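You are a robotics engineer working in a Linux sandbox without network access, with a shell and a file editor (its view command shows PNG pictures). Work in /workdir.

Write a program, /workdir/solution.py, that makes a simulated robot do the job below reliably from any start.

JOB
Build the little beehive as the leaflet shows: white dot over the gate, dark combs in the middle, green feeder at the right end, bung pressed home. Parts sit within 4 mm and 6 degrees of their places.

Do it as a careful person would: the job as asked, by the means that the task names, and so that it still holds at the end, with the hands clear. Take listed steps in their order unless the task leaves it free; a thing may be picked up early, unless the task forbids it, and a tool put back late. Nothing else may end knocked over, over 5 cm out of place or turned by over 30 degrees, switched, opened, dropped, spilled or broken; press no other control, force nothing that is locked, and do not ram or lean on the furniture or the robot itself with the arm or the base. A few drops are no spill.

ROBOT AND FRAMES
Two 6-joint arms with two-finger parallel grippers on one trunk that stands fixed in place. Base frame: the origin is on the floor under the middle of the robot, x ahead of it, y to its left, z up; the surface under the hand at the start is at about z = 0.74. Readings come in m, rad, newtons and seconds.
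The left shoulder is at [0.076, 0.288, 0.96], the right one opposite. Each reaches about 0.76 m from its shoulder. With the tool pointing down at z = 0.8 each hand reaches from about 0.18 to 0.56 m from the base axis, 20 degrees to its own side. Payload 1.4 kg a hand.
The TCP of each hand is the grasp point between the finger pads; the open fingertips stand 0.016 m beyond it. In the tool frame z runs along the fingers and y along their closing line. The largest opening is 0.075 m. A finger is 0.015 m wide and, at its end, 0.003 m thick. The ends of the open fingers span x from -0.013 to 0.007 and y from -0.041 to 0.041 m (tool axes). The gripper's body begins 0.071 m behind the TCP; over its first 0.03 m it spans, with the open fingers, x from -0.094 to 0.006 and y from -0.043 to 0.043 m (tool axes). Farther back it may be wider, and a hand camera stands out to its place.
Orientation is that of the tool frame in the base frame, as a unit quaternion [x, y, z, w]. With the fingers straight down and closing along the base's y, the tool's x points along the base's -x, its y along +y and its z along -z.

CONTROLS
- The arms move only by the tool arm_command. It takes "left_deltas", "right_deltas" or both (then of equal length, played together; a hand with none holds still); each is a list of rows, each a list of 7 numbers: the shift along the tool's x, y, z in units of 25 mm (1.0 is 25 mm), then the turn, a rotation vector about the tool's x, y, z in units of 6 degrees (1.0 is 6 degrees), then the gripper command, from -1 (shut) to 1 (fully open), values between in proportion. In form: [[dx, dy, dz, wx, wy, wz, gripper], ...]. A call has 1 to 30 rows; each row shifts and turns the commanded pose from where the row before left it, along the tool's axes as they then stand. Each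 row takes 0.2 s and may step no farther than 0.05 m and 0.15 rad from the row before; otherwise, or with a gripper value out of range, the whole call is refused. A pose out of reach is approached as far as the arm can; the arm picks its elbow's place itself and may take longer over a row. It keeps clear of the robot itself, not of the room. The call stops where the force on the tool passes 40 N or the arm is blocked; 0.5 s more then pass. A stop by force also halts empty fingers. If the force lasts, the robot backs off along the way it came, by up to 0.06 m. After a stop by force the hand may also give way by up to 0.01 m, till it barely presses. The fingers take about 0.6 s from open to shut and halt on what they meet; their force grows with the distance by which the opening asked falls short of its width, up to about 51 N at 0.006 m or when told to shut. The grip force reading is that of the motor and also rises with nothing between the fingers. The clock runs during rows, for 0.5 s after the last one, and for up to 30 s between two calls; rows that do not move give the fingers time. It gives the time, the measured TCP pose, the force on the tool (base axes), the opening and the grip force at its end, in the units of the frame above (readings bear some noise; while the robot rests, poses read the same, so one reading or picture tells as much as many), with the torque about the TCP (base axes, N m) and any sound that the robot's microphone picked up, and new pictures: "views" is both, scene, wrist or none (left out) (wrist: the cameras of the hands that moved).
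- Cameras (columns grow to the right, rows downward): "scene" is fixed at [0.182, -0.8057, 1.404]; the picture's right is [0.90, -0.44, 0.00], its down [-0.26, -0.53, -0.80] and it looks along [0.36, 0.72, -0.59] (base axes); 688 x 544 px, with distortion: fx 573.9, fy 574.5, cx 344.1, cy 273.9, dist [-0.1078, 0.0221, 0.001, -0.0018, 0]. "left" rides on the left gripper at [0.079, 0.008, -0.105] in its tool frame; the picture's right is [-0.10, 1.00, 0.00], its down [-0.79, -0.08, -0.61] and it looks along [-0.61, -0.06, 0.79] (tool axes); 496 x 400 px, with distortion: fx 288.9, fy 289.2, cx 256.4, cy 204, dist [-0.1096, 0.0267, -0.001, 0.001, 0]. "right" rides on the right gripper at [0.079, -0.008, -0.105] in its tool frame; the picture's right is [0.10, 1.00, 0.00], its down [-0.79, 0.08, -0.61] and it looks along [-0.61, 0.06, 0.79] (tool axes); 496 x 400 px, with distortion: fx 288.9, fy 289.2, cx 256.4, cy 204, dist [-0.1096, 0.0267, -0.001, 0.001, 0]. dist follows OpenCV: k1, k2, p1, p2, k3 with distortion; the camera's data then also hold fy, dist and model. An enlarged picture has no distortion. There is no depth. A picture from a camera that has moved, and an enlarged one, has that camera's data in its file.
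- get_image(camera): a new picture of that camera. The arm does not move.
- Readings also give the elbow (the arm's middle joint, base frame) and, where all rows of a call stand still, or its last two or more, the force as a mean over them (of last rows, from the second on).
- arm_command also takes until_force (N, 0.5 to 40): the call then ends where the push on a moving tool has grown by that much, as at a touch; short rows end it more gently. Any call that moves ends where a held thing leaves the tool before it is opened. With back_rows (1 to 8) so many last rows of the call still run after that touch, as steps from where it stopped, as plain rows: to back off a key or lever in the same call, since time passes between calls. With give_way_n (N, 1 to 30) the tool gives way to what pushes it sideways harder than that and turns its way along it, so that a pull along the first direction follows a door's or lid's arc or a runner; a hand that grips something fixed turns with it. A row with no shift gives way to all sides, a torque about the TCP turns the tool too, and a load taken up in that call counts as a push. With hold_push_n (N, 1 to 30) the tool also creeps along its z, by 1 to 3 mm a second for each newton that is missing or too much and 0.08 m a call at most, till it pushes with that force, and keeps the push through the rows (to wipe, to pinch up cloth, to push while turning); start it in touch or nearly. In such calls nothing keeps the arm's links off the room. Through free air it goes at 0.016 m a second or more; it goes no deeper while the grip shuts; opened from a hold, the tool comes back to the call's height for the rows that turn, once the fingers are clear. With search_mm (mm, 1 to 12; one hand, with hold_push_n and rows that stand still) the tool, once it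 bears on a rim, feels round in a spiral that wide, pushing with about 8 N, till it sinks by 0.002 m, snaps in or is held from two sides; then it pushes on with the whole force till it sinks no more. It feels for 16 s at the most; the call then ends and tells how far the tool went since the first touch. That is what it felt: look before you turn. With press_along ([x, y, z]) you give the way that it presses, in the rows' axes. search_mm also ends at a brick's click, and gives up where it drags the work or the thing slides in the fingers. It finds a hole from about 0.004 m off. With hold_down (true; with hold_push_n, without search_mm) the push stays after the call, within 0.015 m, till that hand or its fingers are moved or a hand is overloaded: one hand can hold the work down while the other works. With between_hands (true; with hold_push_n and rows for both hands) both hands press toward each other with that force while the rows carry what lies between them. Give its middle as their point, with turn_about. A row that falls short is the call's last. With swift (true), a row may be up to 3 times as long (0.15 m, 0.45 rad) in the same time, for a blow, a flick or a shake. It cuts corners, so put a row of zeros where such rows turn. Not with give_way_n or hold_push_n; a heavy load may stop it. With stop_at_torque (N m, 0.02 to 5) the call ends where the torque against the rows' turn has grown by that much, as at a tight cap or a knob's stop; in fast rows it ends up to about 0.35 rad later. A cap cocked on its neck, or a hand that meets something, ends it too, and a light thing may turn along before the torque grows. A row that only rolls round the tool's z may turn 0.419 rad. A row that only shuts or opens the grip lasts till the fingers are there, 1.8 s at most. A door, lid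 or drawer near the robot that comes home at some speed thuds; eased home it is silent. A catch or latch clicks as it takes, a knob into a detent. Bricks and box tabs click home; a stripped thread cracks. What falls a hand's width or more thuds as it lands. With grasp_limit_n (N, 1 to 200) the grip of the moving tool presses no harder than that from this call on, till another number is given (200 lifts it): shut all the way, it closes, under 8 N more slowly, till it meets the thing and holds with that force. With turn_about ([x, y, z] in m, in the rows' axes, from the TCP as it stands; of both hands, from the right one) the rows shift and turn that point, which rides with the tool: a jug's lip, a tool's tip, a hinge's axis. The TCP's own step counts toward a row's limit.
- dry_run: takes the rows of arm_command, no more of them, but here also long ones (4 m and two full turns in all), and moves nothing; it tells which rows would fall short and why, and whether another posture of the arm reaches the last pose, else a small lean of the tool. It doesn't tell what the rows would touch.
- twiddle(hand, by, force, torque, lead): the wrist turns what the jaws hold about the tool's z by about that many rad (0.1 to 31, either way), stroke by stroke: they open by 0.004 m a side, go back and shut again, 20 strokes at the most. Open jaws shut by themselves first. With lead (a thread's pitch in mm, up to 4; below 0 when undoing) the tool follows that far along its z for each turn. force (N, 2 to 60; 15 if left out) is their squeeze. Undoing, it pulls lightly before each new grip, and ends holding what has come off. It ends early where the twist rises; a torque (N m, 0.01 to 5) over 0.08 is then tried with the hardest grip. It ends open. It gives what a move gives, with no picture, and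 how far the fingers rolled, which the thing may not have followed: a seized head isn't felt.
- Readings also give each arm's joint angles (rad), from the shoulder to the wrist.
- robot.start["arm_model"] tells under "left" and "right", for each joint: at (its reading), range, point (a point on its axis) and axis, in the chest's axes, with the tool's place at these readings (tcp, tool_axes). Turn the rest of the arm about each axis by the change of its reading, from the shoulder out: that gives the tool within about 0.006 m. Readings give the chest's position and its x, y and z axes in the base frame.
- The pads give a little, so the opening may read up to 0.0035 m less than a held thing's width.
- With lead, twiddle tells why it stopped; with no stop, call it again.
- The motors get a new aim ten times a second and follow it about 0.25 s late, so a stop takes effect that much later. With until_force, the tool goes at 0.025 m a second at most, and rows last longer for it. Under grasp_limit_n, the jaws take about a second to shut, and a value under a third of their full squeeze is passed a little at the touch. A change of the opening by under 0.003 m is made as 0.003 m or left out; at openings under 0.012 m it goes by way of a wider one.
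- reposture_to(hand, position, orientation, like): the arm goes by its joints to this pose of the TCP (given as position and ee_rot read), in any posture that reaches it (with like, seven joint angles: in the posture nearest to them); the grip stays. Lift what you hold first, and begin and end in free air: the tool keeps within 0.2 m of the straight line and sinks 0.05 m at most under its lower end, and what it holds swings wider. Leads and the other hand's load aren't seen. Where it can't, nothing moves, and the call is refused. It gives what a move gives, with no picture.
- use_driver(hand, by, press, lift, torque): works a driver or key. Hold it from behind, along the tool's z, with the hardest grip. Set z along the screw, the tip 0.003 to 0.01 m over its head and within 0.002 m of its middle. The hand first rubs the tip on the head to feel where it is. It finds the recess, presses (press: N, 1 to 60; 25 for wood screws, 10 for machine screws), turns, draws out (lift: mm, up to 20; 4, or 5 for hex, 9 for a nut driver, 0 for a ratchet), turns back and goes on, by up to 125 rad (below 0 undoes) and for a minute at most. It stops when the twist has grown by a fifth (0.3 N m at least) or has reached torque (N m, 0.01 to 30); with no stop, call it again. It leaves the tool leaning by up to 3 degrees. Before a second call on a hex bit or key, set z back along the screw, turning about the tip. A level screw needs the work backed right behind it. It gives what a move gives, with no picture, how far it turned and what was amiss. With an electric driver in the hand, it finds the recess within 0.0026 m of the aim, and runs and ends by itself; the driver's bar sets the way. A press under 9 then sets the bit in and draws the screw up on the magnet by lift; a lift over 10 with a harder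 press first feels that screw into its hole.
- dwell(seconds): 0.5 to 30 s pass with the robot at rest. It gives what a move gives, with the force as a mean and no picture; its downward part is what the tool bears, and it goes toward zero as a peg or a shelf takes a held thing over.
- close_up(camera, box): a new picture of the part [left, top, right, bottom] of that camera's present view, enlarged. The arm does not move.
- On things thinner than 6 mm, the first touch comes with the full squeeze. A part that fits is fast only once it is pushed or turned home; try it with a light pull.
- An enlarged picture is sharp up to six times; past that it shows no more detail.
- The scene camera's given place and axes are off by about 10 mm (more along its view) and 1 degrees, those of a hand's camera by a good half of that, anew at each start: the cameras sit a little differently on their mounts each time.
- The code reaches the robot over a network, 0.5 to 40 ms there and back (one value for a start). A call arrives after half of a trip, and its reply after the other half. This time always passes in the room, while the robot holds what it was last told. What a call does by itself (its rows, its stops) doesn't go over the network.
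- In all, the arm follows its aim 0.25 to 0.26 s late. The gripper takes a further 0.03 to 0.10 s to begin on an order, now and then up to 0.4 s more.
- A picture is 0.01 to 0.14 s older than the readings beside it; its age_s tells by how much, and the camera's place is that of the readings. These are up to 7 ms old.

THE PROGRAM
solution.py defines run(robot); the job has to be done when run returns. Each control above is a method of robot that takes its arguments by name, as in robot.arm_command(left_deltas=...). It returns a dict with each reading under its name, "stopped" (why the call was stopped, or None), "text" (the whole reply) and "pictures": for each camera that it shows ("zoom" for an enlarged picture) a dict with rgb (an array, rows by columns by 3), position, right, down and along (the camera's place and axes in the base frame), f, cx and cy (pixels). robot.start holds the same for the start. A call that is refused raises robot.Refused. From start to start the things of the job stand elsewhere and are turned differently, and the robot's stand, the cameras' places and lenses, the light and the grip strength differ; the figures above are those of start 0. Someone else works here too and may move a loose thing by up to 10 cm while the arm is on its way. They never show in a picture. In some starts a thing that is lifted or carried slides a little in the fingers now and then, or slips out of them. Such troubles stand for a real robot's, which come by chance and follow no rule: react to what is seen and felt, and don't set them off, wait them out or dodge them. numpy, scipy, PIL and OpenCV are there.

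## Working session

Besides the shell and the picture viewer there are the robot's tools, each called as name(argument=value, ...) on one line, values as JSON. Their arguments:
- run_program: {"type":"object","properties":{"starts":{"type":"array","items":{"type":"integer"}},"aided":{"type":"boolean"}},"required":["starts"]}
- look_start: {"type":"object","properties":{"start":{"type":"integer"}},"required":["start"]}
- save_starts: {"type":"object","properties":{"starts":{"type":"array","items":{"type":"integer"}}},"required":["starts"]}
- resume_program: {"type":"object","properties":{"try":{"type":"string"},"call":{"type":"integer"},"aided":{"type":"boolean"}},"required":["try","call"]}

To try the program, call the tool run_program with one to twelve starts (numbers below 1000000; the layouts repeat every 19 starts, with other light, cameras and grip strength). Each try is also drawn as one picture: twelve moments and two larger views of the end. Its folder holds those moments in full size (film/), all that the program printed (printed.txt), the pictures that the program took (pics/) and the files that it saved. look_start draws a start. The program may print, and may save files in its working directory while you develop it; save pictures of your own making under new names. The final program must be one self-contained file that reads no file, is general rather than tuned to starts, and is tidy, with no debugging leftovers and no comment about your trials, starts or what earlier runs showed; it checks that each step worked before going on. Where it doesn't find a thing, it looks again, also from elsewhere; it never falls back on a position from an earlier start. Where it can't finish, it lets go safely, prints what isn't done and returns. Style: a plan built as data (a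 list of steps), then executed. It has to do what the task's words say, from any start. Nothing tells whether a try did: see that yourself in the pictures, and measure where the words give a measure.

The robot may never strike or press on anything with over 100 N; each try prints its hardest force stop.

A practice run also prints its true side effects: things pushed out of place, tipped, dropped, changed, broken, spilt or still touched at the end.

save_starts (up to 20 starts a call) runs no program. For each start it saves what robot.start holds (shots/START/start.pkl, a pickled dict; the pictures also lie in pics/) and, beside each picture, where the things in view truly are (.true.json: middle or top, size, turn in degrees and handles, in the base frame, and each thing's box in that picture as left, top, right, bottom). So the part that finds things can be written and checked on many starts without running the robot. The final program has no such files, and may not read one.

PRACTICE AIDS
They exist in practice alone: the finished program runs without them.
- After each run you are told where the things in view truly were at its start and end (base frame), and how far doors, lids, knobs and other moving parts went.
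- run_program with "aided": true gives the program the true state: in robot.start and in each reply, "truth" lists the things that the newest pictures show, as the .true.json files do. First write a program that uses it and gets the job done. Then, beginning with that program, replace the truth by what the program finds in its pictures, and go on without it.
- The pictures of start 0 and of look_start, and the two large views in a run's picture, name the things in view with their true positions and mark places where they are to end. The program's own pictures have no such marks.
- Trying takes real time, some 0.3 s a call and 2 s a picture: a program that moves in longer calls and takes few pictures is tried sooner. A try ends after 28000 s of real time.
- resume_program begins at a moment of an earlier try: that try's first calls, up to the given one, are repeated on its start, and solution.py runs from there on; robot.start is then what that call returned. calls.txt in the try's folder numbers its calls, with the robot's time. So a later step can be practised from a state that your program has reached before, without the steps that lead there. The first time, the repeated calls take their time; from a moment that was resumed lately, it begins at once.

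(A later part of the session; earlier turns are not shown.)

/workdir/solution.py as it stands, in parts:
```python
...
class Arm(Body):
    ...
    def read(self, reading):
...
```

View /tmp/b.png

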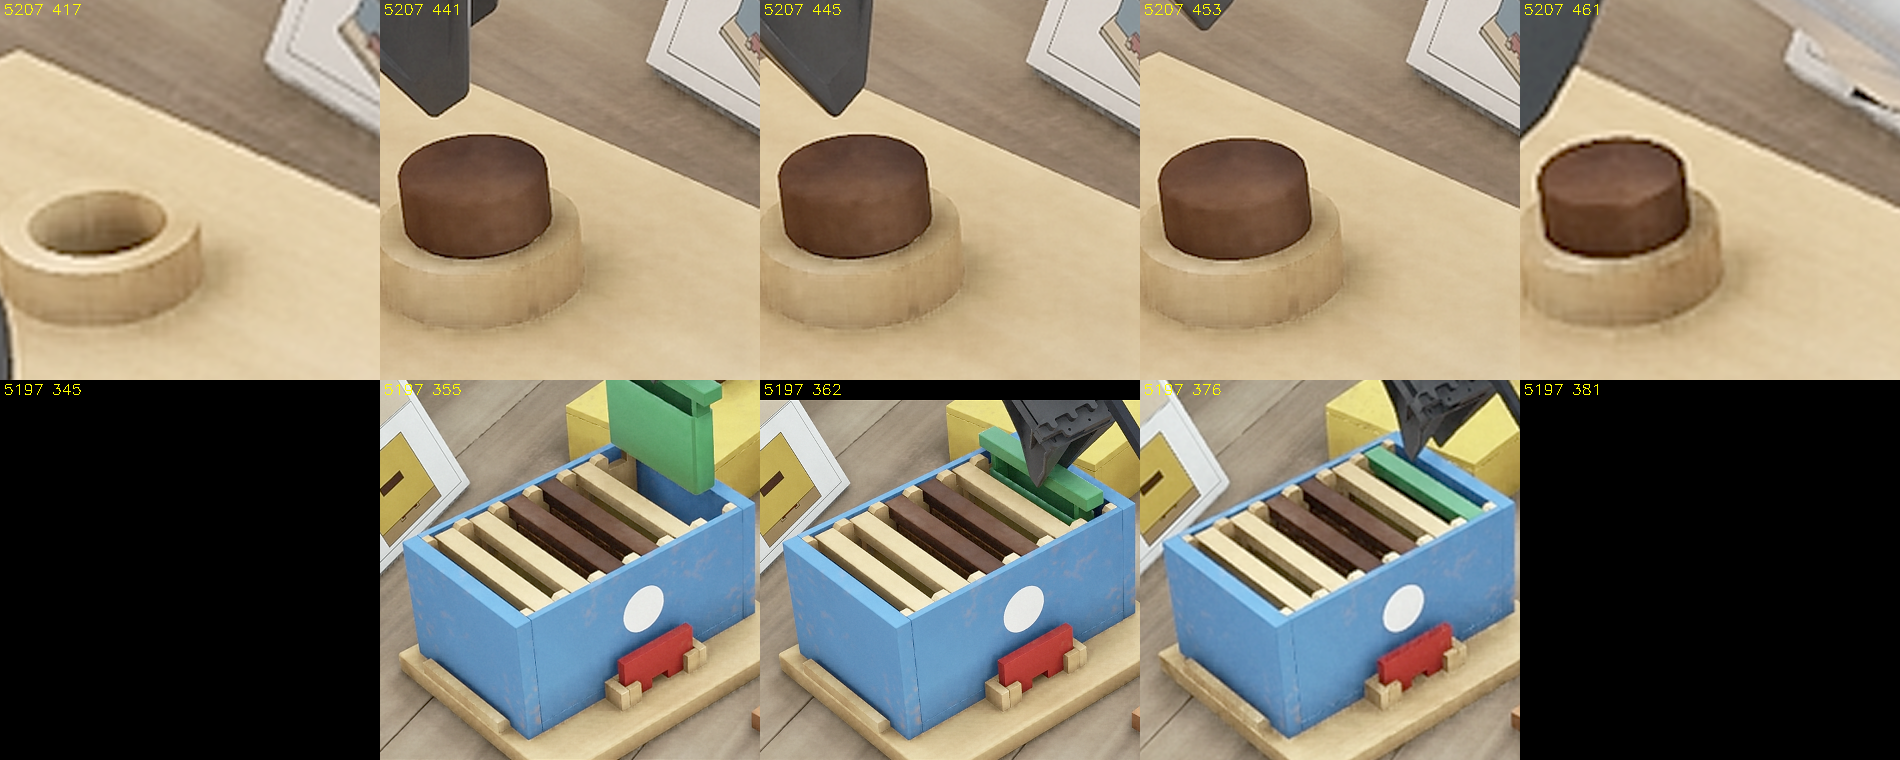

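```bash
cd /workdir; for d in runs/064_start* runs/065_start*; do cmp -s $d/solution.py solution.py || echo differs $d; done; python3 -c "import ast;ast.parse(open('solution.py').read());print('parses')"; grep -nE "^(import|from) " solution.py; grep -nE "open\(|imread|imwrite|pickle|truth|np\.load|np\.save|TODO|DEBUG|print\(" solution.py
```

```text
parses
6:import contextlib
7:import itertools
8:import math
10:import cv2
11:import numpy as np
12:from scipy.optimize import linear_sum_assignment
13:from scipy.spatial import ConvexHull
14:from scipy.spatial.transform import Rotation
2599:            print(f"Not found: the {part.name}")
2601:        print("Not done: " + ", ".join(undone) if undone else "The beehive is built.")
```

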